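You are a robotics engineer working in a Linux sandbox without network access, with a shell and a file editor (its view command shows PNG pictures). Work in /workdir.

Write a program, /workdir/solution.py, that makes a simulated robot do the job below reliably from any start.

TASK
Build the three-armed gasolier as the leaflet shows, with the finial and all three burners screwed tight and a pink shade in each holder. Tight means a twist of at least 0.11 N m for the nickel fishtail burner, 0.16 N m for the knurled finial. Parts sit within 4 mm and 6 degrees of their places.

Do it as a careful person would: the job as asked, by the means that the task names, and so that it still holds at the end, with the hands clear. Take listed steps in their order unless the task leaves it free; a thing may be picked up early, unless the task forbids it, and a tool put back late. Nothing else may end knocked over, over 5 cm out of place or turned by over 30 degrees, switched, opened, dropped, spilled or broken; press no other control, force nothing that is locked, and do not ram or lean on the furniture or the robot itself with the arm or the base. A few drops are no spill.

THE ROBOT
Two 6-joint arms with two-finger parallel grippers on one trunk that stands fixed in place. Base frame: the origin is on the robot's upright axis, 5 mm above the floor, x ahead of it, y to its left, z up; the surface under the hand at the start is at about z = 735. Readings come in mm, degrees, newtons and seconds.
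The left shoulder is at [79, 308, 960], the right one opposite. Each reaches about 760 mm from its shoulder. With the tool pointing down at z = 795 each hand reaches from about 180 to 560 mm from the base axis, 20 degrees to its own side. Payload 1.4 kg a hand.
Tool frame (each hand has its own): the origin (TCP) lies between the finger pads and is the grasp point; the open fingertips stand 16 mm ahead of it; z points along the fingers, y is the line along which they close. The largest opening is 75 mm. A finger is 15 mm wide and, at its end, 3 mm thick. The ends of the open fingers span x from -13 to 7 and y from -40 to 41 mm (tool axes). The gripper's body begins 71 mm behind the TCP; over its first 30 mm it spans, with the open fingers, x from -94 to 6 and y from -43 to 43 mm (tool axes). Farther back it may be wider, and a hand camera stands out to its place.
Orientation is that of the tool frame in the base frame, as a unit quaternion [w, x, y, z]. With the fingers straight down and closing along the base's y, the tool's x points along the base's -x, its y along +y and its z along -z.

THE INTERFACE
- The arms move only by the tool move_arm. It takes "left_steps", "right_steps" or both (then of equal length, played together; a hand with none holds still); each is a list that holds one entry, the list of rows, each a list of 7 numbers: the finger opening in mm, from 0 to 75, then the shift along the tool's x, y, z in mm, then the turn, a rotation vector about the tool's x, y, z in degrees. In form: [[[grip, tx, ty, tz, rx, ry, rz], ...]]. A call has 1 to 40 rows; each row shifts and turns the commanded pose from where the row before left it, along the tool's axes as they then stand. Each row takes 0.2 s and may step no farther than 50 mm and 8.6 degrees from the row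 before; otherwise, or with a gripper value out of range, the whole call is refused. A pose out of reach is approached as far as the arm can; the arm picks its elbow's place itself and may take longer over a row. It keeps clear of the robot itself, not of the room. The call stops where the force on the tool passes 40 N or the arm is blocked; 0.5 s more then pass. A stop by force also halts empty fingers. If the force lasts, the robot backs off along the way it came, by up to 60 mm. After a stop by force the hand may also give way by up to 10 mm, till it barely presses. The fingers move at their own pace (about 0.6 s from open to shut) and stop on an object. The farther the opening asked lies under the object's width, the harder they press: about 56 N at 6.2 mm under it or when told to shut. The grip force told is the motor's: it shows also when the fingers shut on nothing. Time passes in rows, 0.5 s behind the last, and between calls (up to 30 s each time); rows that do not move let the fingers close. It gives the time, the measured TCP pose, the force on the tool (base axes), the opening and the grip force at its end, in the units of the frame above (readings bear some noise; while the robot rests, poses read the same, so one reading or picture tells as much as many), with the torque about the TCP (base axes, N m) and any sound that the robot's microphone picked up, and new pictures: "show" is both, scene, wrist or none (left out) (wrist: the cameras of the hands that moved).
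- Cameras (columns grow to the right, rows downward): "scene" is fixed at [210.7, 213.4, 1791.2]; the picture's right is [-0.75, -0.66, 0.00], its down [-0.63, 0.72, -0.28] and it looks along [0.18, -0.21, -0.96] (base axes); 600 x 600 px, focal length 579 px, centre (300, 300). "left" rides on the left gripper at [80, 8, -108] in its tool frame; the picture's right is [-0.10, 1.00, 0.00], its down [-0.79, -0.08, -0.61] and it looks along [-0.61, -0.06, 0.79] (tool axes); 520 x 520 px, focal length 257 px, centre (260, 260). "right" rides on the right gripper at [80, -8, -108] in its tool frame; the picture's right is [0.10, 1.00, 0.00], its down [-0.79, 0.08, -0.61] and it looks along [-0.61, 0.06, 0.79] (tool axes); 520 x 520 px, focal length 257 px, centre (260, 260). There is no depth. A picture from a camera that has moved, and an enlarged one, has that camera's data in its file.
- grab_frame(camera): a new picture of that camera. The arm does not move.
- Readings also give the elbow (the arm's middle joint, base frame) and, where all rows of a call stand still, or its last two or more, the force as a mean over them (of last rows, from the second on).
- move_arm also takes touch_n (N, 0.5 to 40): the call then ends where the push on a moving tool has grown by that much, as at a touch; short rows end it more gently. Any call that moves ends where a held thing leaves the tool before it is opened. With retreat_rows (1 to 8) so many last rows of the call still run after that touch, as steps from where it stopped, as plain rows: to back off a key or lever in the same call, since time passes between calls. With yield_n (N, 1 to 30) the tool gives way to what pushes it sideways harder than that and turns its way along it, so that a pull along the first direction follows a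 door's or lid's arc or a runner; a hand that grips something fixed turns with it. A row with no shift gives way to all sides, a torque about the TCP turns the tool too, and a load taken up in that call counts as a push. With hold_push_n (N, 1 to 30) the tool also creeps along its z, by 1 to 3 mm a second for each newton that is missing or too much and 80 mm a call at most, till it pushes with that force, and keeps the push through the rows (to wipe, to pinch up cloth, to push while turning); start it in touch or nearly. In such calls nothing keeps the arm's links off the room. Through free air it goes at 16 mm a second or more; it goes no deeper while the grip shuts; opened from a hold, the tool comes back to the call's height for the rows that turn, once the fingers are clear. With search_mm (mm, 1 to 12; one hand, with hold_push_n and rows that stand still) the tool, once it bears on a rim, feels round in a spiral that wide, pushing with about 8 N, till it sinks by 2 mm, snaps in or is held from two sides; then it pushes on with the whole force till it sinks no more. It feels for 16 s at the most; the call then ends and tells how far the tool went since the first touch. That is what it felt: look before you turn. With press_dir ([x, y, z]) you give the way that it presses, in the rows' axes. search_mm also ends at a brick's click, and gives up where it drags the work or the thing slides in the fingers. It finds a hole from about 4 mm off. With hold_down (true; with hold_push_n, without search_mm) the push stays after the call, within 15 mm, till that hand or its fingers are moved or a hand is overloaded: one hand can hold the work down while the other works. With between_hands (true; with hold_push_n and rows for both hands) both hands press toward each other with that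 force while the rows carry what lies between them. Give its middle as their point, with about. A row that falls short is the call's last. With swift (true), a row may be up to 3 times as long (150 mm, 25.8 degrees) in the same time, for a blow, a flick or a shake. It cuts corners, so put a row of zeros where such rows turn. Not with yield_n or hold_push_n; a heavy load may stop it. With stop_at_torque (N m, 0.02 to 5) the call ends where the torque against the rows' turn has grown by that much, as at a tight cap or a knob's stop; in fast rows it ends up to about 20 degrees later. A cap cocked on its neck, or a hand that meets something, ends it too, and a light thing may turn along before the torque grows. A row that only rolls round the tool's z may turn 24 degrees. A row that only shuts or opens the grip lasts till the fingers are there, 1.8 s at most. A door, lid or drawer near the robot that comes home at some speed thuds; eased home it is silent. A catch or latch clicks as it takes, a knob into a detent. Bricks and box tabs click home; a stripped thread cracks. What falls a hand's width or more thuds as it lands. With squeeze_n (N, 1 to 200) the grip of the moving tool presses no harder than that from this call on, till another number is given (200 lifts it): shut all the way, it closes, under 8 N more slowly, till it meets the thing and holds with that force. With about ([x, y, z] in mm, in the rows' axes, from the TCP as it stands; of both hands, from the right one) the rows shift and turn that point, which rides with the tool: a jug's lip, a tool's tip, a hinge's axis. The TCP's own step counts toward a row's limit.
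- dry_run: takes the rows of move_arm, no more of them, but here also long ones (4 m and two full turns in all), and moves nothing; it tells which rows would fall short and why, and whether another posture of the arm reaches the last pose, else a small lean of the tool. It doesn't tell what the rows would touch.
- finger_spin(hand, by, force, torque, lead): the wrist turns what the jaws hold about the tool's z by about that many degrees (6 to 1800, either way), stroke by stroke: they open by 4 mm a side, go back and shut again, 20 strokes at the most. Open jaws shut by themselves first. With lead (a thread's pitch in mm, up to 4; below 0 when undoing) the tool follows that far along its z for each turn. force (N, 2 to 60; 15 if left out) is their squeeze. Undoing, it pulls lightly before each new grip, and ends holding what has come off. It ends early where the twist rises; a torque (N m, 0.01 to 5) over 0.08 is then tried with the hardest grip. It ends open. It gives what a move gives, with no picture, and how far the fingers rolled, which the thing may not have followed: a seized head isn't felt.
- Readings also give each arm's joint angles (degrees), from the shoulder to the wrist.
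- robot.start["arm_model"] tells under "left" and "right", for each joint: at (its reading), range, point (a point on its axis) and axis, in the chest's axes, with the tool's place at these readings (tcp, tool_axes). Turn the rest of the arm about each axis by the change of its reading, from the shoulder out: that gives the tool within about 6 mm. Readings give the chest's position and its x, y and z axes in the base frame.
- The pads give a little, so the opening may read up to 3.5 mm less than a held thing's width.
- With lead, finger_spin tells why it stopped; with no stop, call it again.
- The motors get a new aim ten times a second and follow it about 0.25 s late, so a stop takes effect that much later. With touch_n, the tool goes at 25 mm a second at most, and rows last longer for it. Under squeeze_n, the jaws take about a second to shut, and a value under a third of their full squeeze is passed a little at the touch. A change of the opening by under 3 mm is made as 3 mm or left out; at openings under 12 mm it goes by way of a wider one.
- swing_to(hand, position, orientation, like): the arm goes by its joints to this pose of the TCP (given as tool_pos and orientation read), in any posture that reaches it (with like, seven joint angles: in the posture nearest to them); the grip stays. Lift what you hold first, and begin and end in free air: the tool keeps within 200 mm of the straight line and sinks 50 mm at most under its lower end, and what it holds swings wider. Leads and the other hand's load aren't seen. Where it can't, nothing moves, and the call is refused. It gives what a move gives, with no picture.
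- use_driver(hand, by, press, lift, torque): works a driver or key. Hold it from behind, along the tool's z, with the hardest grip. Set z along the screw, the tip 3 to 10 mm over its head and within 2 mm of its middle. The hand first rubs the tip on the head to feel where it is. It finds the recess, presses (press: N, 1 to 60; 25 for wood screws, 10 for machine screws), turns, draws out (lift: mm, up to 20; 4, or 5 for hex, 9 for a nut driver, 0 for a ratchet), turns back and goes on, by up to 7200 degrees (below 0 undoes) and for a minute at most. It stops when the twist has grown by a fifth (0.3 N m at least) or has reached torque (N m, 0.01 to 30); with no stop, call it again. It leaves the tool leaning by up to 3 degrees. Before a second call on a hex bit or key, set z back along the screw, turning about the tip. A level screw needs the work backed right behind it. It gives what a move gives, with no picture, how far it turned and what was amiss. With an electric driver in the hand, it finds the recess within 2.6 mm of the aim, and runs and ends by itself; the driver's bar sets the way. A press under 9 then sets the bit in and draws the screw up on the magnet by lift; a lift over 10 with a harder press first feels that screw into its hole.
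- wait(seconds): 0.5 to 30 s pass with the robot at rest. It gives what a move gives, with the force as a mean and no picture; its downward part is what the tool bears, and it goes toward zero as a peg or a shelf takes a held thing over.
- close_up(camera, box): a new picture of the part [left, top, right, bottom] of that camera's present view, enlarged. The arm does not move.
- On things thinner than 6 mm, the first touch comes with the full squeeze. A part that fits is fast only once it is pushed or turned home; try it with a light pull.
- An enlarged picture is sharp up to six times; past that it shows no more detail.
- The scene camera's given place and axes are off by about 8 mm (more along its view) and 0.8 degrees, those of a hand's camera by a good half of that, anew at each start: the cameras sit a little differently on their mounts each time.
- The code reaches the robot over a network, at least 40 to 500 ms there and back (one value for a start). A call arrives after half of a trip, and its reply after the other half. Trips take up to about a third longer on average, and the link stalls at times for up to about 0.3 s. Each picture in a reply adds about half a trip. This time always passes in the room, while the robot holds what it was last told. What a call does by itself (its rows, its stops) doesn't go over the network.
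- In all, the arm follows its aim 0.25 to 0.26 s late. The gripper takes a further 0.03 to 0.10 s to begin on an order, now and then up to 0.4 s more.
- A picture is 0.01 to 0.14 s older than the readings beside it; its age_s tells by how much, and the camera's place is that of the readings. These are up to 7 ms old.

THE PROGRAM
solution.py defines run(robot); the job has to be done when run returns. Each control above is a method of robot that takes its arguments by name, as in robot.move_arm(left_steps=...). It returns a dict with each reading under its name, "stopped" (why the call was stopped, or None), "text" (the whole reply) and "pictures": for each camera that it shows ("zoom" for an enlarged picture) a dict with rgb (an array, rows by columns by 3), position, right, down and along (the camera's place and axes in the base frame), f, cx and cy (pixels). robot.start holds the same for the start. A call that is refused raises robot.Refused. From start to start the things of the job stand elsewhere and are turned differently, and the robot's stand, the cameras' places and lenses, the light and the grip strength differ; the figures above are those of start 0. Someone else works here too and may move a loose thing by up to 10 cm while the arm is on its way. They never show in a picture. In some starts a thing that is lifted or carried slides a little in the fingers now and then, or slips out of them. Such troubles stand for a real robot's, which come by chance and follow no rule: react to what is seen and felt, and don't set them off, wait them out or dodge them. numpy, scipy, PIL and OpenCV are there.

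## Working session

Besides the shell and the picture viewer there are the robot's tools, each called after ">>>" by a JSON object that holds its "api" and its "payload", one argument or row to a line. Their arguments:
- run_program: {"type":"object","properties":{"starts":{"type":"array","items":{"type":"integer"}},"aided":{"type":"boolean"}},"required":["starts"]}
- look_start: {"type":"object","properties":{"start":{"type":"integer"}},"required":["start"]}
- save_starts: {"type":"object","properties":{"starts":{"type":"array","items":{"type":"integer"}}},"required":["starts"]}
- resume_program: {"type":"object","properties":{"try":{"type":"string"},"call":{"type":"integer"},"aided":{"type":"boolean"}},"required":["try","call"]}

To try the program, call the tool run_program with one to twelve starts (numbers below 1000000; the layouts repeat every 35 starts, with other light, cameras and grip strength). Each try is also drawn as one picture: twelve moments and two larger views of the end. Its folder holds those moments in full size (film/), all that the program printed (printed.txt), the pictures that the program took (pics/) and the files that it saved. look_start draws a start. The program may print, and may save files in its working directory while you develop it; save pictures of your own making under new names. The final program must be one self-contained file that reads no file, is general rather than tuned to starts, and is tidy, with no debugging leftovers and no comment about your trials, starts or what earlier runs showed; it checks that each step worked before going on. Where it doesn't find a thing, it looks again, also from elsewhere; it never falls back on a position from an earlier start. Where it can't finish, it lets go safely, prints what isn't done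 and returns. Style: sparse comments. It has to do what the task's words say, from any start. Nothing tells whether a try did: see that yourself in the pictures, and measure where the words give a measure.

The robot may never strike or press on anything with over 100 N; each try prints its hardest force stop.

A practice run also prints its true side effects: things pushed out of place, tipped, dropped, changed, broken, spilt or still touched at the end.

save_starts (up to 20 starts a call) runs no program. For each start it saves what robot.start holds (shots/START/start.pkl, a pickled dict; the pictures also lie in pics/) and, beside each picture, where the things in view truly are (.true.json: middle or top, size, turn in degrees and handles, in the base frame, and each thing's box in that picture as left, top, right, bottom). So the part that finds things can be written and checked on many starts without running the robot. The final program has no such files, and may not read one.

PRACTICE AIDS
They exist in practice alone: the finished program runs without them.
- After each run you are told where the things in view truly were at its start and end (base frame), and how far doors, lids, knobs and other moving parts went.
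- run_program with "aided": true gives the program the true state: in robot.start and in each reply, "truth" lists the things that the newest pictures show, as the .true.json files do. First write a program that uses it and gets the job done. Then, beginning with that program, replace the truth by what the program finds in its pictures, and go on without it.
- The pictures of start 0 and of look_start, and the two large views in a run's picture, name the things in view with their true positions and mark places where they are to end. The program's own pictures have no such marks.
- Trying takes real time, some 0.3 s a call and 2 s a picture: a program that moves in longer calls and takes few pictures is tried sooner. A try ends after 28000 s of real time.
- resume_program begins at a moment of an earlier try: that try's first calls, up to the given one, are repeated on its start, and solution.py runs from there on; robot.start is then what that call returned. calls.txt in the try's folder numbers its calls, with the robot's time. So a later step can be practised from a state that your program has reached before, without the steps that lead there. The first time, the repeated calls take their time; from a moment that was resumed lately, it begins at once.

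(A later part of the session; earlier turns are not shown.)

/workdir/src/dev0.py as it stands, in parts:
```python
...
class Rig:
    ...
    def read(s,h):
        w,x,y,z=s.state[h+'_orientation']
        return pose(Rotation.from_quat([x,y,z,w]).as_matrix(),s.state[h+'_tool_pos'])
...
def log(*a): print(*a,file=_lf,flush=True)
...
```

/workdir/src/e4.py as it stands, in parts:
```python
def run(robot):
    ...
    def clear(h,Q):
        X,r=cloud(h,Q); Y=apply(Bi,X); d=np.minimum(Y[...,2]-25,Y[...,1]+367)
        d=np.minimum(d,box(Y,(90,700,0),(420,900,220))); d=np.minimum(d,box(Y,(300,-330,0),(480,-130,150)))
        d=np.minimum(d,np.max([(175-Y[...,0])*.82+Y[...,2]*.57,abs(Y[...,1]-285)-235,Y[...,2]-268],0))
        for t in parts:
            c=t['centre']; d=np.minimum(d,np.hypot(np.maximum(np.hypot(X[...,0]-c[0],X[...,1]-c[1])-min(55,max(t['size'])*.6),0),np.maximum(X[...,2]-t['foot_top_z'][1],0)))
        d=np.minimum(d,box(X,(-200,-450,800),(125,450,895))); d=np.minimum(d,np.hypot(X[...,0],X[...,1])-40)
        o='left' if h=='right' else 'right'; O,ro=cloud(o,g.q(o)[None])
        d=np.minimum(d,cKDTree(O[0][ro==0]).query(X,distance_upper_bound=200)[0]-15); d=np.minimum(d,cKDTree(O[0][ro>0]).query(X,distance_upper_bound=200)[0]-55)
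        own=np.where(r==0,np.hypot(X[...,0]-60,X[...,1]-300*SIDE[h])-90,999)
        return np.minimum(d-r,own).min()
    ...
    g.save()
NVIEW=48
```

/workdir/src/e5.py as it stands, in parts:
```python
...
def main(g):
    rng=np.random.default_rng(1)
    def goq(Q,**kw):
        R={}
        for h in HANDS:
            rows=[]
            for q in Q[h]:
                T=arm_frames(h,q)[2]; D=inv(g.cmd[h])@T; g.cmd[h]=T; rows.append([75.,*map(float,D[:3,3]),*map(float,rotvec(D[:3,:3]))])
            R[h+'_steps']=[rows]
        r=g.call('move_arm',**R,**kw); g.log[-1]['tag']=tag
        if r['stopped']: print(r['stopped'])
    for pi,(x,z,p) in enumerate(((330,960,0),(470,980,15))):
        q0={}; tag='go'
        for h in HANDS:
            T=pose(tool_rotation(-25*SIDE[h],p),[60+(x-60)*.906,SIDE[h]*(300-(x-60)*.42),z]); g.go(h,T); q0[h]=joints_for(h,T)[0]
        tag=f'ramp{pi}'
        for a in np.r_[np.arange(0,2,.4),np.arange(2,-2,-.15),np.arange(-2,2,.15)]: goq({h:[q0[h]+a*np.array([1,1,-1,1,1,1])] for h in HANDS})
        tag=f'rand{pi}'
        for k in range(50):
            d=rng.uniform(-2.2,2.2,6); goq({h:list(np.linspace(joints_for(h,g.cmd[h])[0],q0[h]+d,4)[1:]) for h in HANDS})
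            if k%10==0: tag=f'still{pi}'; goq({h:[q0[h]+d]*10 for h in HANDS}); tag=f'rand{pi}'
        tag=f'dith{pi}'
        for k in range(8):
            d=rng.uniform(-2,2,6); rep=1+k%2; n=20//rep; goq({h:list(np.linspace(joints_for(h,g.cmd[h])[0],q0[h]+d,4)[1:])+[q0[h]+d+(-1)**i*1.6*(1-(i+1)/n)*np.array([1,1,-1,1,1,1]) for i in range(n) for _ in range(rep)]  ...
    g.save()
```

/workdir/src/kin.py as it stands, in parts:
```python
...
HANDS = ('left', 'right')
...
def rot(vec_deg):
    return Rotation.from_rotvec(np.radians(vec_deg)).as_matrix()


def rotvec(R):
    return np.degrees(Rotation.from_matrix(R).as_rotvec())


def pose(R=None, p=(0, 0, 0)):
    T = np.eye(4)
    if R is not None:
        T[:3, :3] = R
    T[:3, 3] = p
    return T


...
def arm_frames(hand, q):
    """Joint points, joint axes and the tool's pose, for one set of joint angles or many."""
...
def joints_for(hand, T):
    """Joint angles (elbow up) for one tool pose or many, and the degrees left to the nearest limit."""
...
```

```bash
cd /workdir && cat > fr.py <<'E'
import pickle,cv2,sys
exec(open('src/kin.py').read()); np.set_printoptions(precision=2,suppress=True,linewidth=200)
def qread(e,h):
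    q=np.delete(e[h+'_joint angles'],2); P,A,T=arm_frames(h,q); J=np.radians(np.cross(A,T[:3,3]-P)).T
    return q+J.T@np.linalg.solve(J@J.T+np.eye(3)*4,e[h+'_tool_pos']-T[:3,3])
if __name__=='__main__':
  rows=[]
  for run in ('runs/010_start0','runs/010_start3'):
    L=pickle.load(open(run+'/log.pkl','rb'))
    for h,pi in (('left',0),('right',1)):
        E=[e for e in L if e.get('tag','go')[-1]==str(pi)]; qc=np.array([joints_for(h,e['cmd'][h])[0] for e in E]); q=np.array([qread(e,h) for e in E]); q0=qc[0].copy(); qc-=q0;q-=q0; tags=np.array([e['tag'][:-1] for e in E])
        ims=[]
        for j in range(6):
            im=np.full((280,280,3),255,'u1'); P=lambda a,b:(int(140+a*55),int(140-b*55))
            for a in range(-2,3): cv2.line(im,P(a,-3),P(a,3),(220,)*3); cv2.line(im,P(-3,a),P(3,a),(220,)*3)
            cv2.line(im,P(-3,-3),P(3,3),(200,)*3)
            for i in range(1,len(E)):
                if tags[i]=='ramp': cv2.line(im,P(qc[i-1,j],q[i-1,j]),P(qc[i,j],q[i,j]),(255,0,0))
                elif tags[i]=='rand': cv2.circle(im,P(qc[i,j],q[i,j]),2,(0,0,255) if abs(q[i,j]-q[i-1,j])>.12 else (0,0,0),-1)
                elif tags[i]=='dith': cv2.circle(im,P(qc[i,j],q[i,j]),3,(0,170,0),-1)
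            ims.append(im)
        rows.append(np.hstack(ims)); i=np.flatnonzero(tags=='still'); print(run,h,pi,'creep',abs(q[i]-q[i-1]).max(0),'dith',(q-qc)[tags=='dith'].mean(0),(q-qc)[tags=='dith'].std(0))
  cv2.imwrite('tmp/m.png',np.vstack(rows))
  print(L[30]['text'])
E
python fr.py
```

```text
runs/010_start0 left 0 creep [0.12 0.02 0.02 0.05 0.09 0.01] dith [-0.02 -0.03  0.09  0.06 -0.05 -0.07] [0.09 0.08 0.08 0.09 0.06 0.14]
runs/010_start0 right 1 creep [0.02 0.02 0.01 0.03 0.09 0.  ] dith [-0.02  0.34 -0.27  0.17 -0.08 -0.01] [0.08 0.09 0.21 0.09 0.07 0.11]
runs/010_start3 left 0 creep [0.06 0.07 0.02 0.03 0.09 0.1 ] dith [-0.04  0.16 -0.05  0.18  0.02 -0.02] [0.08 0.08 0.15 0.14 0.07 0.12]
runs/010_start3 right 1 creep [0.01 0.09 0.11 0.1  0.   0.1 ] dith [-0.05  0.33 -0.31  0.23  0.01  0.05] [0.06 0.06 0.17 0.11 0.06 0.08]
clock: 38.4
left_tool_pos: [304.8, 190.5, 958.7]
left_orientation: [0.002, 0.213, 0.977, -0.009]
left_wrist_force: [3.7, -2.8, 1.8]
left_wrist_torque: [0.08, 0.09, 0.03]
left_width: 75.0
left_finger_force: 0.0
left_joint angles: [23.6, 8.4, 0.0, 100.3, 70.8, 89.0, -1.0]
left_elbow: [114.0, 275.9, 1221.0]
right_tool_pos: [305.0, -190.6, 959.6]
right_orientation: [0.002, -0.212, 0.977, 0.009]
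right_wrist_force: [3.4, 2.1, 2.5]
right_wrist_torque: [-0.11, 0.03, -0.03]
right_width: 75.0
right_finger_force: 0.0
right_joint angles: [23.6, 8.4, 0.0, 100.1, 71.0, 89.0, -0.9]
right_elbow: [114.0, -276.0, 1221.1]
left joints allow a turn about the tool's z of: [120.0, -120.0]
right joints allow a turn about the tool's z of: [120.0, -120.0]
chest position: [-0.0, 0.2, 960.2]
chest axes: [[1.0, 0.0, 0.0], [0.0, 1.0, 0.0], [0.0, 0.0, 1.0]]
```

View /workdir/tmp/m.png

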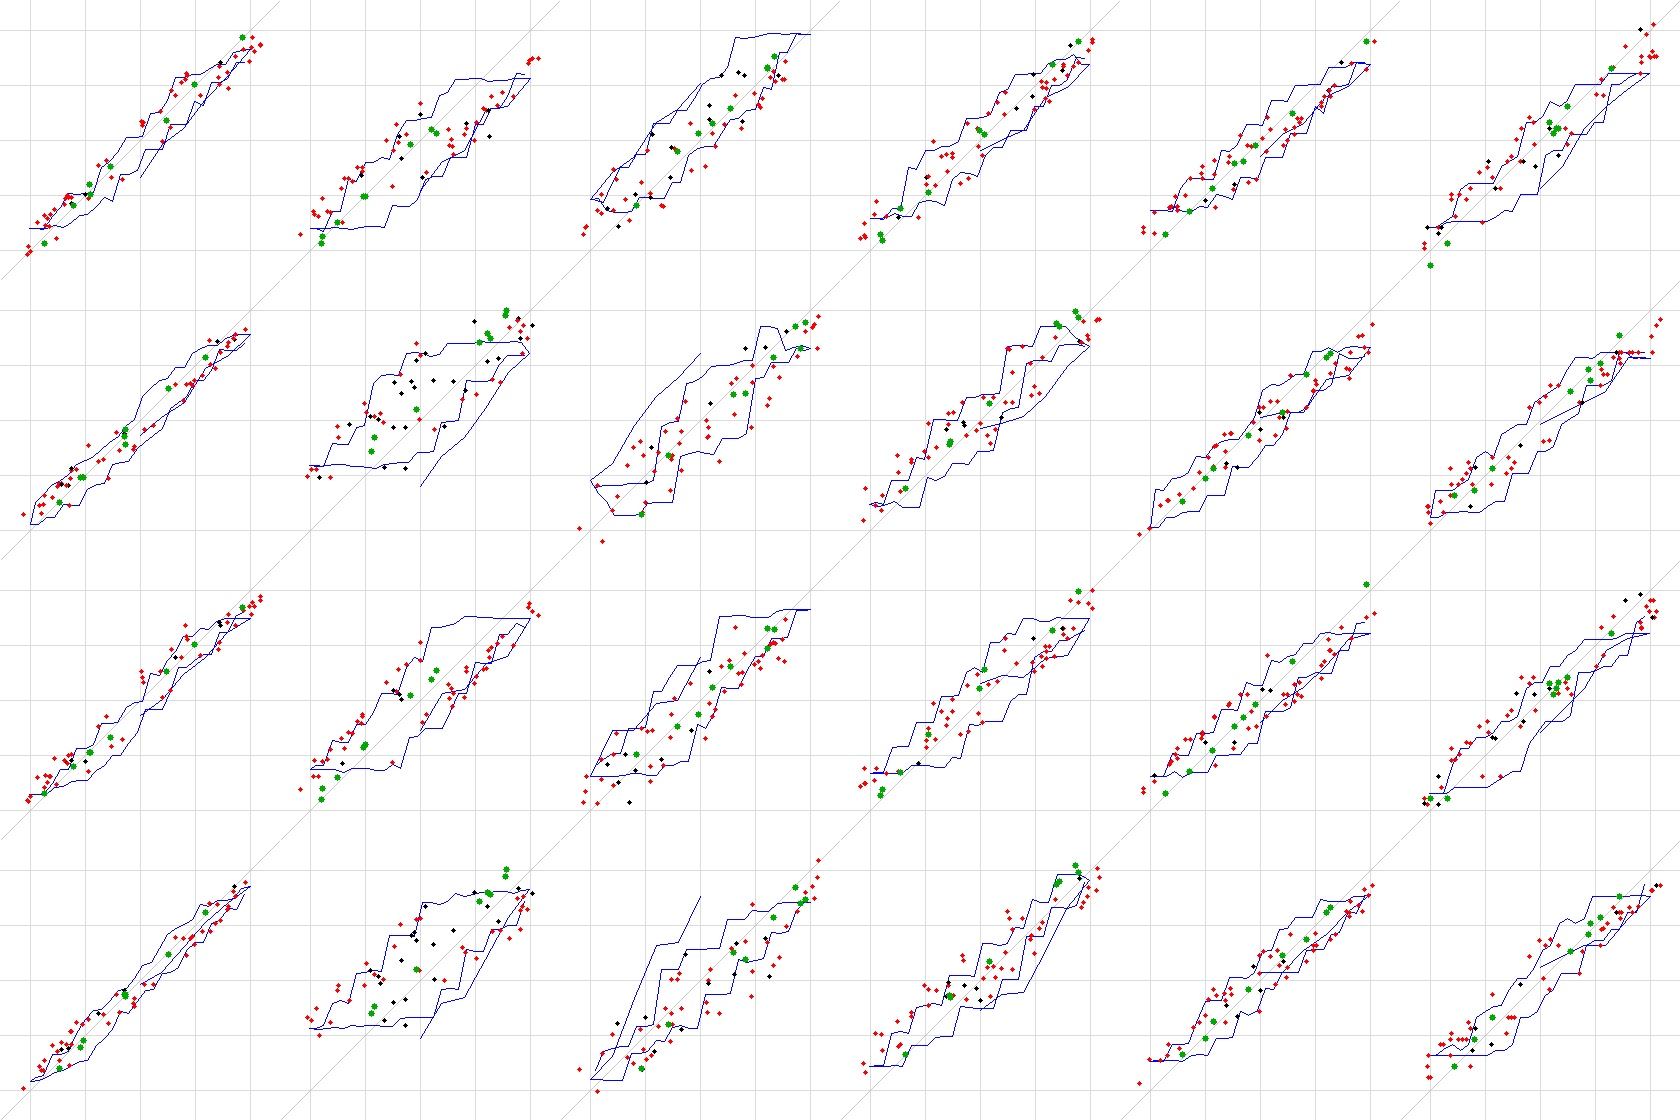

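```bash
cd /workdir && python - <<'E'
s=open('src/e5.py').read()
i=s.index("        tag=f'ramp{pi}'")
s=s[:i]+'''        sg=np.array([1,1,-1,1,1,1])
        for a in (.3,.5,.7,.9,1.2,1.5,1.8):
            for side in (-1,1):
                for ph in (-1,1):
                    tag=f'd{pi}'; goq({h:[q0[h]+side*sg*k for k in (2,2,1.3,.7,.3,0,0,0)]+[q0[h]+ph*(-1)**i*a*sg for i in range(12)]+[q0[h]] for h in HANDS}); g.log[-1]['par']=(a,side,ph)
        for kind in range(4):
            for k in range(8):
                d=rng.uniform(-1,1,6); n=(10,20,30,20)[kind]; amp=np.array([.7,1.7,-1.5,1,1,1.2])*(1 if kind<3 else [1,1,-1,1,1,1])*(1 if kind<3 else .8)
                tag=f'f{pi}'; goq({h:list(np.linspace(joints_for(h,g.cmd[h])[0],q0[h]+d,3)[1:])+[q0[h]+d+(-1)**i*amp*(1-.75*i/n) for i in range(n)]+[q0[h]+d] for h in HANDS}); g.log[-1]['par']=kind
'''
open('src/e6.py','w').write(s)
E
cat src/kin.py src/dev0.py src/e6.py > solution.py; python -c "import ast;ast.parse(open('solution.py').read())"
```

```text
(no output)
```

>>> {"api": "run_program", "payload": {
  "starts": [0],
  "aided": true
}}

```text
start 0: the program ran to its end; ended at 636 s after 124 calls; force stops 0; side effects: none; picture: runs/011_start0/film.png
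truly, at the start (base frame, mm): gasolier stand middle [506.0, 28.0, 802.0], turned -92.0 degrees; scroll arm middle [402.0, 94.0, 761.0], turned 80.0 degrees; pierced glass holder middle [277.0, -170.0, 752.0], turned -116.0 degrees; pink tulip shade middle [356.0, -33.0, 769.0], turned -58.0 degrees; scroll arm middle [417.0, 322.0, 770.0], turned -94.0 degrees; pierced glass holder middle [433.0, -151.0, 752.0], turned 115.0 degrees; pink tulip shade middle [620.0, -269.0, 764.0], turned 89.0 degrees; scroll arm middle [487.0, 318.0, 770.0], turned -94.0 degrees; pierced glass holder middle [300.0, -444.0, 743.0], turned -166.0 degrees; pink tulip shade middle [522.0, -142.0, 779.0], turned 114.0 degrees; bronze hub cover middle [540.0, 227.0, 752.0], turned -167.0 degrees; nickel fishtail burner middle [292.0, 117.0, 745.0], turned 145.0 degrees; nickel fishtail burner middle [388.0, -251.0, 763.0], turned -94.0 degrees; nickel fishtail burner middle [473.0, -54.0, 745.0], turned 167.0 degrees; knurled finial middle [589.0, 120.0, 747.0], turned -179.0 degrees; gasolier glass parts board middle [403.0, -252.0, 740.0], turned -94.0 degrees
truly, at the end (base frame, mm): gasolier stand middle [506.0, 28.0, 802.0], turned -92.0 degrees; scroll arm middle [402.0, 94.0, 761.0], turned 80.0 degrees; pierced glass holder middle [277.0, -170.0, 752.0], turned -116.0 degrees; pink tulip shade middle [356.0, -33.0, 769.0], turned -58.0 degrees; scroll arm middle [417.0, 322.0, 770.0], turned -94.0 degrees; pierced glass holder middle [433.0, -151.0, 752.0], turned 115.0 degrees; pink tulip shade middle [620.0, -269.0, 764.0], turned 89.0 degrees; scroll arm middle [487.0, 318.0, 770.0], turned -94.0 degrees; pierced glass holder middle [300.0, -444.0, 743.0], turned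 -166.0 degrees; pink tulip shade middle [522.0, -142.0, 779.0], turned 114.0 degrees; bronze hub cover middle [540.0, 227.0, 752.0], turned -167.0 degrees; nickel fishtail burner middle [292.0, 117.0, 745.0], turned 145.0 degrees; nickel fishtail burner middle [388.0, -251.0, 763.0], turned -94.0 degrees; nickel fishtail burner middle [473.0, -54.0, 745.0], turned 167.0 degrees; gasolier glass parts board middle [403.0, -252.0, 740.0], turned -94.0 degrees; gasolier arm parts board middle [442.0, 316.0, 749.0], turned -94.0 degrees
```

```bash
cd /workdir && cat > fr2.py <<'E'
exec(open('fr.py').read().split("if __name__")[0])
L=pickle.load(open(sys.argv[1]+'/log.pkl','rb'))
for h,pi in (('left',0),('left',1),('right',1)):
    print(h,pi)
    E=[e for e in L if e.get('tag')==f'd{pi}']; R=np.array([qread(e,h)-joints_for(h,e['cmd'][h])[0] for e in E]).reshape(-1,2,2,6)*[1,1,-1,1,1,1]
    for a,r in zip((.3,.5,.7,.9,1.2,1.5,1.8),R): print(a,'side',(r[1]-r[0]).mean(0)/2,'phase',(r[:,1]-r[:,0]).mean(0)/2,'mean',r.mean((0,1)))
    for k in range(4):
        E=[e for e in L if e.get('tag')==f'f{pi}' and e['par']==k]; P=np.array([e[h+'_tool_pos']-e['cmd'][h][:3,3] for e in E]); print(k,P.mean(0),P.std(0),np.std([qread(e,h)-joints_for(h,e['cmd'][h])[0] for e in E],0),np.mean([e[h+'_wrist_force'] for e in E],0),np.std([e[h+'_wrist_force'] for e in E],0))
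E
python fr2.py runs/011_start0
```

```text
left 0
0.3 side [0.13 0.38 0.26 0.16 0.1  0.23] phase [ 0.03 -0.   -0.03  0.13  0.1   0.03] mean [-0.1  -0.07 -0.13  0.06 -0.16 -0.16]
0.5 side [-0.06  0.2   0.07 -0.05 -0.03 -0.07] phase [ 0.02  0.01  0.04  0.02  0.03 -0.03] mean [ 0.03 -0.14 -0.28  0.05  0.03  0.14]
0.7 side [-0.05  0.04 -0.01 -0.03 -0.03  0.  ] phase [-0.01 -0.05 -0.08 -0.07 -0.07 -0.15] mean [ 0.05 -0.23 -0.51 -0.25 -0.02  0.11]
0.9 side [-0.01  0.04  0.08  0.07 -0.03 -0.05] phase [-0.07 -0.02 -0.04 -0.14 -0.13 -0.3 ] mean [ 0.08 -0.28 -0.25  0.19 -0.02  0.11]
1.2 side [-0.01 -0.05 -0.   -0.    0.03 -0.05] phase [-0.1  -0.12 -0.17 -0.2  -0.22 -0.25] mean [ 0.17 -0.35 -0.24  0.05 -0.03  0.06]
1.5 side [ 0.   -0.12 -0.03  0.04 -0.04 -0.05] phase [-0.27 -0.15 -0.19 -0.25 -0.3  -0.35] mean [ 0.19 -0.38 -0.1   0.49  0.05  0.11]
1.8 side [ 0.09  0.01 -0.01  0.01  0.13  0.1 ] phase [-0.25 -0.41 -0.45 -0.4  -0.22 -0.25] mean [ 0.34 -0.51 -0.19  0.41 -0.06  0.31]
0 [-3.82 -1.01  1.59] [0.5  0.26 0.29] [0.1  0.07 0.1  0.08 0.06 0.13] [-0.95  0.42 -0.86] [1.97 0.83 1.28]
1 [-2.92 -0.34  1.91] [0.28 0.38 0.24] [0.08 0.08 0.11 0.11 0.05 0.11] [-0.72  0.54 -0.85] [1.74 0.97 0.94]
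2 [-2.82 -0.47  2.11] [0.49 0.29 0.32] [0.08 0.09 0.07 0.07 0.07 0.11] [-1.    0.5  -0.54] [1.23 0.4  0.85]
3 [-3.41 -0.12  2.23] [0.53 0.3  0.62] [0.06 0.16 0.08 0.12 0.05 0.11] [ 1.01 -0.29  0.15] [1.68 0.77 0.84]
left 1
0.3 side [ 0.11  0.27 -0.19 -0.06  0.15  0.13] phase [ 0.01 -0.11 -0.12 -0.14 -0.11  0.08] mean [ 0.09 -0.87 -0.86  0.14 -0.12  0.15]
0.5 side [ 0.08  0.31 -0.08 -0.1   0.05 -0.02] phase [-0.01 -0.09 -0.06 -0.12 -0.05 -0.12] mean [ 0.21 -1.44 -1.49 -0.05 -0.17  0.3 ]
0.7 side [ 0.06  0.09  0.    0.05  0.05 -0.05] phase [ 0.07 -0.05 -0.1  -0.05 -0.06 -0.1 ] mean [ 0.42 -1.59 -1.74 -0.03 -0.01  0.57]
0.9 side [-0.01  0.12  0.26  0.17 -0.03  0.  ] phase [-0.02  0.08 -0.16 -0.27 -0.08 -0.1 ] mean [ 0.61 -1.54 -1.52  0.35  0.05  0.73]
1.2 side [0.02 0.1  0.12 0.15 0.04 0.03] phase [-0.24 -0.02 -0.21 -0.25 -0.21 -0.27] mean [ 0.54 -1.41 -1.09  0.46 -0.02  0.6 ]
1.5 side [ 0.01  0.    0.19  0.13 -0.05 -0.02] phase [-0.33 -0.06 -0.19 -0.18 -0.26 -0.27] mean [ 0.58 -1.52 -0.92  0.75  0.03  0.55]
1.8 side [ 0.2   0.12 -0.01 -0.16  0.05  0.07] phase [-0.31 -0.13 -0.23 -0.4  -0.25 -0.23] mean [ 0.62 -0.94 -0.11  0.9   0.14  0.65]
0 [-6.28 -3.29  5.93] [0.57 0.54 0.6 ] [0.08 0.1  0.15 0.08 0.11 0.14] [ 0.28 -0.3  -0.37] [2.47 0.98 1.11]
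1 [-6.26 -3.39  5.67] [0.34 0.37 0.88] [0.05 0.1  0.22 0.17 0.05 0.08] [-1.4   0.44 -0.93] [2.4  1.04 1.27]
2 [-5.79 -3.64  5.91] [0.55 0.3  0.64] [0.06 0.13 0.22 0.18 0.08 0.18] [ 0.77 -0.4   0.32] [3.32 1.71 1.99]
3 [-4.97 -3.69  6.89] [0.68 0.6  0.73] [0.08 0.07 0.19 0.21 0.09 0.08] [ 0.49  0.03 -0.19] [2.1  1.1  1.24]
right 1
0.3 side [ 0.13  0.38 -0.07 -0.07  0.06  0.2 ] phase [ 0.04 -0.05 -0.11 -0.08 -0.02  0.1 ] mean [ 0.19 -0.68 -0.82  0.14 -0.14  0.08]
0.5 side [ 0.09  0.22 -0.02 -0.09  0.05 -0.08] phase [-0.04  0.   -0.03 -0.05 -0.05 -0.02] mean [ 0.26 -1.18 -1.29 -0.03 -0.08  0.25]
0.7 side [ 0.1   0.06 -0.21 -0.15  0.1   0.05] phase [ 0.01 -0.07 -0.31 -0.22 -0.06 -0.05] mean [ 0.54 -1.51 -1.7  -0.11  0.08  0.48]
0.9 side [0.05 0.2  0.37 0.23 0.04 0.1 ] phase [-0.07 -0.09 -0.25 -0.15 -0.18 -0.15] mean [ 0.67 -1.61 -1.68  0.02  0.05  0.58]
1.2 side [ 0.02  0.07  0.17  0.18 -0.02  0.05] phase [-0.22 -0.02 -0.06 -0.15 -0.18 -0.25] mean [ 0.61 -1.4  -1.18  0.3   0.11  0.58]
1.5 side [-0.07  0.13  0.36  0.15 -0.02 -0.05] phase [-0.37 -0.19 -0.3  -0.21 -0.17 -0.35] mean [ 0.54 -1.25 -0.52  0.71  0.1   0.48]
1.8 side [ 0.13  0.32  0.43  0.21 -0.02  0.05] phase [-0.34 -0.31 -0.58 -0.59 -0.28 -0.25] mean [ 0.77 -1.1  -0.24  0.91  0.16  0.62]
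0 [-6.33  3.46  5.2 ] [0.58 0.5  0.59] [0.08 0.13 0.19 0.13 0.13 0.1 ] [-0.74 -0.26 -0.7 ] [3.6  2.04 1.82]
1 [-6.27  3.98  5.04] [0.73 0.32 0.72] [0.05 0.13 0.18 0.13 0.09 0.13] [-0.35 -0.09 -0.81] [3.36 1.9  1.62]
2 [-5.61  4.33  5.2 ] [0.59 0.25 0.69] [0.03 0.13 0.24 0.11 0.07 0.11] [-0.66 -0.26 -0.8 ] [2.54 1.35 1.38]
3 [-5.02  4.26  6.58] [0.78 0.41 0.85] [0.09 0.07 0.21 0.11 0.09 0.1 ] [2.29 0.92 0.62] [1.25 0.93 1.09]
```

```bash
cd /workdir && sed -n '5,6p' runs/011_start0/calls.txt | cut -c1-600; cat > fr3.py <<'E'
exec(open('fr.py').read().split("if __name__")[0])
L=pickle.load(open(sys.argv[1]+'/log.pkl','rb'))
for dec in (8,2,1):
  for h in HANDS:
    T=L[0]['cmd'][h]; D=[]
    for e in L[1:]:
        for r in e['kw'].get(h+'_steps',[[]])[0]:
            r=np.round(r,dec); T=T@pose(rot(r[4:]),r[1:4])
        D.append(e[h+'_tool_pos']-T[:3,3])
    print(dec,h,np.array([np.mean(D[i:i+8],0) for i in range(2,len(D)-8,12)]).T)
E
python fr3.py runs/011_start0
```

```text
5 18.6 s move_arm
6 23.6 s move_arm
8 left [[-1.08 -1.76 -3.52 -2.92 -3.09 -5.6  -8.47 -6.6  -6.3  -5.54]
 [ 0.46  0.02 -0.93 -0.34 -0.49  0.8  -0.87 -2.35 -3.36 -3.71]
 [-0.24  0.6   1.63  1.91  2.18  2.79  3.12  6.05  5.63  6.41]]
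8 right [[-0.48 -1.46 -3.28 -2.87 -3.14 -4.82 -8.06 -6.67 -6.4  -5.17]
 [ 0.14  0.38  1.64  0.87  0.67  0.09  1.39  2.48  3.89  4.36]
 [-0.8  -0.09  1.42  1.28  1.62  1.9   2.54  6.06  4.95  5.81]]
2 left [[-1.08 -1.6  -3.29 -2.71 -2.95 -5.52 -8.34 -6.5  -6.23 -5.55]
 [ 0.48 -0.03 -1.27 -0.77 -0.97  0.19 -1.66 -3.41 -4.39 -4.69]
 [-0.21  0.62  1.98  2.35  2.63  3.12  3.51  6.33  5.94  6.76]]
2 right [[-0.44 -1.25 -3.01 -2.61 -2.95 -4.65 -7.83 -6.48 -6.24 -5.1 ]
 [ 0.13  0.43  1.98  1.3   1.16  0.62  2.1   3.46  4.85  5.26]
 [-0.75 -0.05  1.78  1.73  2.08  2.23  2.91  6.32  5.25  6.15]]
1 left [[ -0.81  -0.62  -0.66  -0.55  -0.49   0.57   0.86   1.65   1.72   1.64]
 [  0.44   0.2    0.56   0.46   0.21  -1.25  -1.38  -1.75  -1.74  -1.51]
 [ -0.8   -0.73  -1.07  -0.8   -0.69 -13.2  -14.12 -14.08 -14.22 -13.79]]
1 right [[ -0.21  -0.32  -0.42  -0.5   -0.54   1.26   1.46   1.78   1.83   2.21]
 [  0.12   0.16   0.11   0.02  -0.07   1.53   1.47   1.44   1.84   1.72]
 [ -0.89  -0.95  -0.8   -0.96  -0.77 -11.93 -14.27 -13.64 -14.46 -13.95]]
```

```bash
cd /workdir && cat > fr3.py <<'E'
exec(open('fr.py').read().split("if __name__")[0])
L=pickle.load(open(sys.argv[1]+'/log.pkl','rb'))
h='left'; T=L[0]['cmd'][h]
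for e in L[1:]:
    for r in e['kw'].get(h+'_steps',[[]])[0]:
        r=np.round(r,1); T=T@pose(rot(r[4:]),r[1:4])
    if 58<e['n']<76: print(e['n'],e.get('par'),e[h+'_tool_pos'],e[h+'_tool_pos']-T[:3,3],e[h+'_tool_pos']-e['cmd'][h][:3,3],rotvec(T[:3,:3].T@e['cmd'][h][:3,:3]))
print(np.array(L[64]['kw']['left_steps'][0]))
E
python fr3.py runs/011_start0
```

```text
59 3 [301.9, 190.5, 955.1] [-0.71  0.23 -1.5 ] [-3.16 -0.09  1.41] [1.77 4.44 0.89]
60 3 [306.3, 188.6, 966.4] [-0.42  0.1  -0.45] [-4.09  0.04  2.88] [1.67 4.93 0.58]
61 3 [298.9, 183.0, 965.4] [ 0.46  0.56 -0.43] [-2.96  0.45  2.16] [1.55 4.99 0.44]
62 3 [295.3, 185.5, 963.1] [-1.37  0.01  1.14] [-4.34 -0.05  3.39] [1.55 5.41 0.72]
63 None [423.9, 128.6, 982.7] [ -2.59  -1.12 -13.33] [-7.56  0.8   2.7 ] [1.71 5.61 0.22]
64 None [424.0, 128.5, 982.5] [ -2.49  -1.22 -13.53] [-7.46  0.7   2.5 ] [1.71 5.61 0.22]
65 (0.3, -1, -1) [427.8, 129.1, 984.5] [  1.83  -0.72 -11.46] [-3.66  1.3   4.5 ] [1.71 5.71 0.22]
66 (0.3, -1, 1) [427.7, 128.5, 984.3] [  2.17  -1.38 -11.62] [-3.76  0.7   4.3 ] [1.71 5.81 0.22]
67 (0.3, 1, -1) [426.9, 128.9, 978.6] [  1.82  -1.04 -17.27] [-4.56  1.1  -1.4 ] [1.61 5.91 0.21]
68 (0.3, 1, 1) [426.5, 127.7, 979.6] [  1.79  -2.27 -16.26] [-4.96 -0.1  -0.4 ] [1.51 6.01 0.21]
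69 (0.5, -1, -1) [424.9, 129.1, 985.1] [  0.61  -0.8  -10.94] [-6.56  1.3   5.1 ] [1.41 6.11 0.2 ]
70 (0.5, -1, 1) [425.2, 128.4, 985.0] [  1.41  -1.46 -11.18] [-6.26  0.6   5.  ] [1.51 6.21 0.21]
71 (0.5, 1, -1) [424.9, 127.6, 979.5] [  1.46  -2.16 -16.89] [-6.56 -0.2  -0.5 ] [1.31 6.31 0.2 ]
72 (0.5, 1, 1) [425.5, 128.0, 981.1] [  2.49  -1.7  -15.46] [-5.96  0.2   1.1 ] [1.31 6.41 0.2 ]
73 (0.7, -1, -1) [424.3, 127.6, 983.4] [  1.56  -1.79 -13.08] [-7.16 -0.2   3.4 ] [1.31 6.51 0.2 ]
74 (0.7, -1, 1) [423.5, 128.0, 982.9] [  0.95  -1.03 -13.54] [-7.96  0.2   2.9 ] [1.31 6.6  0.2 ]
75 (0.7, 1, -1) [423.9, 128.6, 982.0] [  1.55  -0.09 -14.39] [-7.56  0.8   2.  ] [1.21 6.71 0.19]Traceback (most recent call last):
  File "/workdir/fr3.py", line 8, in <module>
    print(np.array(L[64]['kw']['left_steps'][0]))
                   ~~~~~~~~~~~^^^^^^^^^^^^^^
KeyError: 'left_steps'
```

```bash
cd /workdir && cat > fr3.py <<'E'
exec(open('fr.py').read().split("if __name__")[0])
for run in sys.argv[1:]:
  L=pickle.load(open(run+'/log.pkl','rb'))
  for dec in (8,2):
   for h in HANDS:
    T=L[0]['cmd'][h]; D=[]
    for e in L[1:]:
        for r in e['kw'].get(h+'_steps',[[]])[0]: T=T@pose(rot(np.round(r[4:],dec)),np.round(r[1:4],1))
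        D.append(np.r_[e[h+'_tool_pos']-T[:3,3],rotvec(arm_frames(h,qread(e,h))[2][:3,:3]@T[:3,:3].T)]); e['cmd'][h]=T
    print(dec,h,np.mean(D[3:20],0),np.mean(D[-20:],0))
  pickle.dump(L,open(run+'/log.pkl','wb'))
E
python fr3.py runs/011_start0 runs/010_start0 runs/010_start3; python fr2.py runs/011_start0; python fr.py | head -4
```

```text
8 left [-0.73  0.3  -0.48  0.04  0.14  0.03] [-0.46  0.4  -0.35 -0.08  0.1  -0.07]
8 right [-0.2   0.19 -0.99 -0.05  0.17  0.08] [-0.54  0.17 -0.78  0.06  0.16  0.15]
2 left [-0.78  0.3  -0.51  0.05  0.13  0.  ] [-0.55  0.26 -0.56 -0.01  0.15 -0.1 ]
2 right [-0.2   0.19 -0.99 -0.05  0.17  0.07] [-0.54  0.23 -1.   -0.01  0.23  0.14]
8 left [-0.66  0.22  0.09 -0.12  0.03 -0.15] [-0.49  0.75 -1.54  0.09  0.47  0.07]
8 right [-0.62  0.14 -0.37  0.05  0.17  0.15] [-0.47  0.02 -2.08 -0.11  0.45  0.03]
2 left [-0.71  0.22  0.06 -0.09  0.01 -0.17] [-0.62  0.6  -1.52  0.15  0.36 -0.03]
2 right [-0.62  0.14 -0.37  0.02  0.16  0.13] [-0.51  0.09 -2.06 -0.16  0.35  0.1 ]
8 left [-0.21 -0.04 -0.52 -0.04  0.31 -0.11] [ 0.01  0.55 -1.56  0.16  0.41  0.11]
8 right [-0.36 -0.11 -0.49 -0.06  0.08  0.03] [-0.1  -0.51 -1.73 -0.18  0.35 -0.07]
2 left [-0.11 -0.04 -0.41 -0.08  0.28 -0.06] [ 0.09  0.56 -1.35  0.16  0.3   0.08]
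2 right [-0.35 -0.1  -0.51 -0.05  0.08  0.04] [-0.15 -0.4  -1.73 -0.21  0.27  0.02]
left 0
0.3 side [0.12 0.39 0.24 0.13 0.1  0.21] phase [ 0.02  0.   -0.03  0.12  0.1   0.01] mean [-0.08 -0.04 -0.17 -0.02 -0.14 -0.17]
0.5 side [-0.07  0.21  0.12  0.   -0.03 -0.08] phase [ 0.01  0.01  0.07  0.05  0.04 -0.03] mean [ 0.01 -0.06 -0.19  0.05  0.04  0.08]
0.7 side [-0.06  0.05 -0.01 -0.03 -0.02 -0.01] phase [-0.01 -0.06 -0.08 -0.07 -0.07 -0.16] mean [-0.   -0.1  -0.29 -0.16 -0.01  0.02]
0.9 side [-0.02  0.06  0.01 -0.01 -0.03 -0.06] phase [-0.07 -0.01 -0.08 -0.18 -0.12 -0.3 ] mean [-0.01 -0.09 -0.16  0.08 -0.01 -0.01]
1.2 side [-0.02 -0.04 -0.01 -0.02  0.04 -0.06] phase [-0.11 -0.11 -0.17 -0.22 -0.22 -0.25] mean [ 0.06 -0.11 -0.25 -0.21 -0.02 -0.08]
1.5 side [-0.   -0.1  -0.09 -0.04 -0.03 -0.06] phase [-0.28 -0.13 -0.2  -0.29 -0.31 -0.35] mean [ 0.06 -0.06 -0.28 -0.01  0.07 -0.05]
1.8 side [-0.02  0.02  0.04  0.05  0.14 -0.  ] phase [-0.3  -0.4  -0.42 -0.38 -0.22 -0.29] mean [-0.05 -0.09 -0.28 -0.1  -0.05 -0.12]
0 [-0.87  0.43 -0.48] [0.43 0.25 0.34] [0.1  0.05 0.08 0.08 0.05 0.09] [-0.95  0.42 -0.86] [1.97 0.83 1.28]
1 [-0.65  0.4  -0.49] [0.3  0.34 0.26] [0.06 0.07 0.1  0.09 0.06 0.09] [-0.72  0.54 -0.85] [1.74 0.97 0.94]
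2 [-0.55  0.29 -0.42] [0.42 0.3  0.28] [0.07 0.07 0.07 0.07 0.07 0.08] [-1.    0.5  -0.54] [1.23 0.4  0.85]
3 [-0.56  0.13 -0.21] [0.45 0.24 0.64] [0.06 0.14 0.1  0.12 0.05 0.11] [ 1.01 -0.29  0.15] [1.68 0.77 0.84]
left 1
0.3 side [ 0.09  0.37 -0.04 -0.01  0.13  0.1 ] phase [ 0.   -0.06 -0.05 -0.12 -0.11  0.07] mean [-0.03  0.15  0.06  0.11 -0.   -0.03]
0.5 side [ 0.04  0.39 -0.02 -0.12  0.03 -0.06] phase [-0.03 -0.05 -0.02 -0.12 -0.06 -0.14] mean [-0.03 -0.06 -0.18 -0.06 -0.1  -0.  ]
0.7 side [ 0.    0.11  0.03  0.06  0.02 -0.11] phase [ 0.04 -0.04 -0.1  -0.05 -0.08 -0.13] mean [-0.02 -0.01 -0.22 -0.02 -0.01  0.08]
0.9 side [-0.02  0.09  0.13  0.06 -0.04 -0.01] phase [-0.03  0.07 -0.22 -0.32 -0.08 -0.1 ] mean [ 0.04  0.01 -0.27  0.11 -0.    0.11]
1.2 side [0.03 0.07 0.07 0.13 0.04 0.04] phase [-0.23 -0.03 -0.23 -0.26 -0.21 -0.28] mean [-0.01  0.06 -0.14  0.02 -0.09  0.01]
1.5 side [ 0.02 -0.05  0.01  0.01 -0.06 -0.01] phase [-0.32 -0.09 -0.28 -0.25 -0.26 -0.27] mean [ 0.08 -0.18 -0.43 -0.03 -0.05  0.01]
1.8 side [ 0.13 -0.02 -0.2  -0.21  0.02  0.  ] phase [-0.34 -0.18 -0.29 -0.4  -0.26 -0.26] mean [-0.04 -0.   -0.34 -0.21 -0.01 -0.05]
0 [-0.85  0.18 -0.8 ] [0.58 0.47 0.59] [0.08 0.1  0.14 0.09 0.11 0.14] [ 0.28 -0.3  -0.37] [2.47 0.98 1.11]
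1 [-0.82  0.27 -1.02] [0.42 0.43 0.83] [0.06 0.11 0.22 0.15 0.06 0.09] [-1.4   0.44 -0.93] [2.4  1.04 1.27]
2 [-0.88  0.38 -0.77] [0.47 0.32 0.64] [0.04 0.11 0.09 0.11 0.07 0.17] [ 0.77 -0.4   0.32] [3.32 1.71 1.99]
3 [-0.11  0.04 -0.15] [0.78 0.52 0.79] [0.07 0.08 0.18 0.2  0.08 0.08] [ 0.49  0.03 -0.19] [2.1  1.1  1.24]
right 1
0.3 side [ 0.11  0.49  0.08 -0.03  0.05  0.18] phase [ 0.03 -0.   -0.04 -0.06 -0.03  0.09] mean [ 0.04  0.34  0.13  0.15 -0.03 -0.09]
0.5 side [ 0.05  0.3   0.04 -0.11  0.04 -0.11] phase [-0.06  0.05  0.01 -0.05 -0.06 -0.04] mean [-0.    0.21  0.05 -0.   -0.02 -0.03]
0.7 side [ 0.04  0.08 -0.19 -0.14  0.07 -0.01] phase [-0.02 -0.07 -0.3  -0.22 -0.07 -0.08] mean [ 0.07  0.08 -0.15 -0.06  0.07 -0.01]
0.9 side [0.04 0.18 0.23 0.12 0.02 0.08] phase [-0.07 -0.11 -0.31 -0.21 -0.18 -0.15] mean [ 0.07 -0.05 -0.41 -0.18 -0.01 -0.03]
1.2 side [ 0.03  0.05  0.12  0.16 -0.03  0.06] phase [-0.22 -0.03 -0.08 -0.16 -0.18 -0.25] mean [ 0.03  0.07 -0.19 -0.12  0.02 -0.  ]
1.5 side [-0.06  0.08  0.19  0.02 -0.02 -0.04] phase [-0.36 -0.21 -0.4  -0.27 -0.17 -0.35] mean [ 0.01  0.1  -0.   -0.04  0.02 -0.06]
1.8 side [ 0.06  0.19  0.25  0.16 -0.04 -0.02] phase [-0.37 -0.37 -0.64 -0.6  -0.29 -0.28] mean [ 0.08 -0.16 -0.45 -0.16  0.01 -0.06]
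0 [-0.88 -0.15 -1.46] [0.57 0.56 0.58] [0.09 0.14 0.21 0.13 0.13 0.1 ] [-0.74 -0.26 -0.7 ] [3.6  2.04 1.82]
1 [-0.81  0.17 -1.59] [0.67 0.31 0.67] [0.03 0.12 0.13 0.12 0.09 0.11] [-0.35 -0.09 -0.81] [3.36 1.9  1.62]
2 [-0.67  0.17 -1.42] [0.49 0.25 0.66] [0.02 0.12 0.19 0.11 0.05 0.1 ] [-0.66 -0.26 -0.8 ] [2.54 1.35 1.38]
3 [-0.14  0.39 -0.39] [0.73 0.41 0.9 ] [0.08 0.09 0.2  0.11 0.08 0.1 ] [2.29 0.92 0.62] [1.25 0.93 1.09]
runs/010_start0 left 0 creep [0.12 0.02 0.02 0.05 0.09 0.01] dith [ 0.06 -0.08  0.18 -0.01  0.01 -0.04] [0.08 0.09 0.09 0.09 0.06 0.12]
runs/010_start0 right 1 creep [0.02 0.02 0.01 0.03 0.09 0.  ] dith [ 0.09  0.09  0.08 -0.01  0.01 -0.02] [0.07 0.09 0.24 0.12 0.07 0.11]
runs/010_start3 left 0 creep [0.06 0.07 0.02 0.03 0.09 0.1 ] dith [-0.04  0.09  0.01  0.14  0.02 -0.  ] [0.07 0.1  0.15 0.14 0.06 0.12]
runs/010_start3 right 1 creep [0.01 0.09 0.11 0.1  0.   0.1 ] dith [0.03 0.08 0.05 0.04 0.06 0.  ] [0.06 0.07 0.21 0.13 0.07 0.07]
```

View /workdir/tmp/m.png

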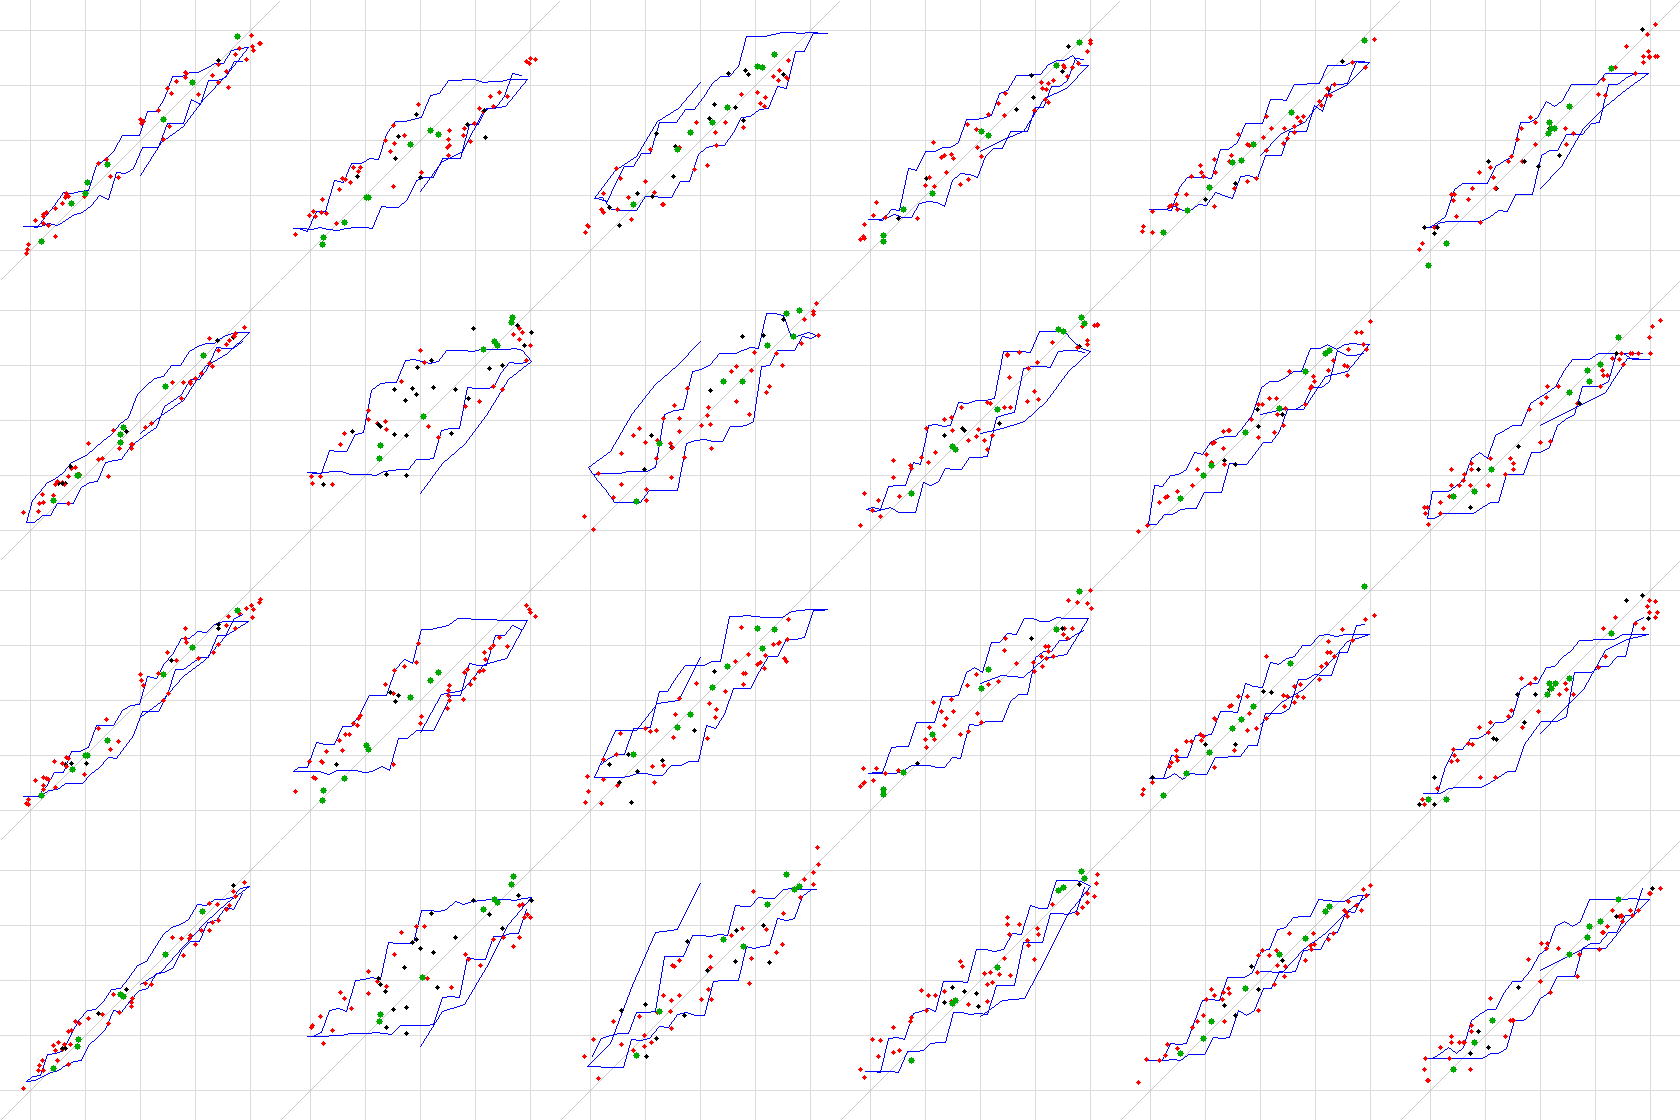

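```bash
cd /workdir
sed -i 's/(125,450,895)/(150,450,880)/; s/^NVIEW=48/NVIEW=40/' src/e4.py; cat src/kin.py src/shapes.py src/parts0.py src/dev0.py src/e4.py > solution.py; (for i in $(seq 1 40); do sleep 15; free -m | sed -n 2p; uptime; done > tmp/load.txt 2>&1 &) 
```

```text
(no output)
```

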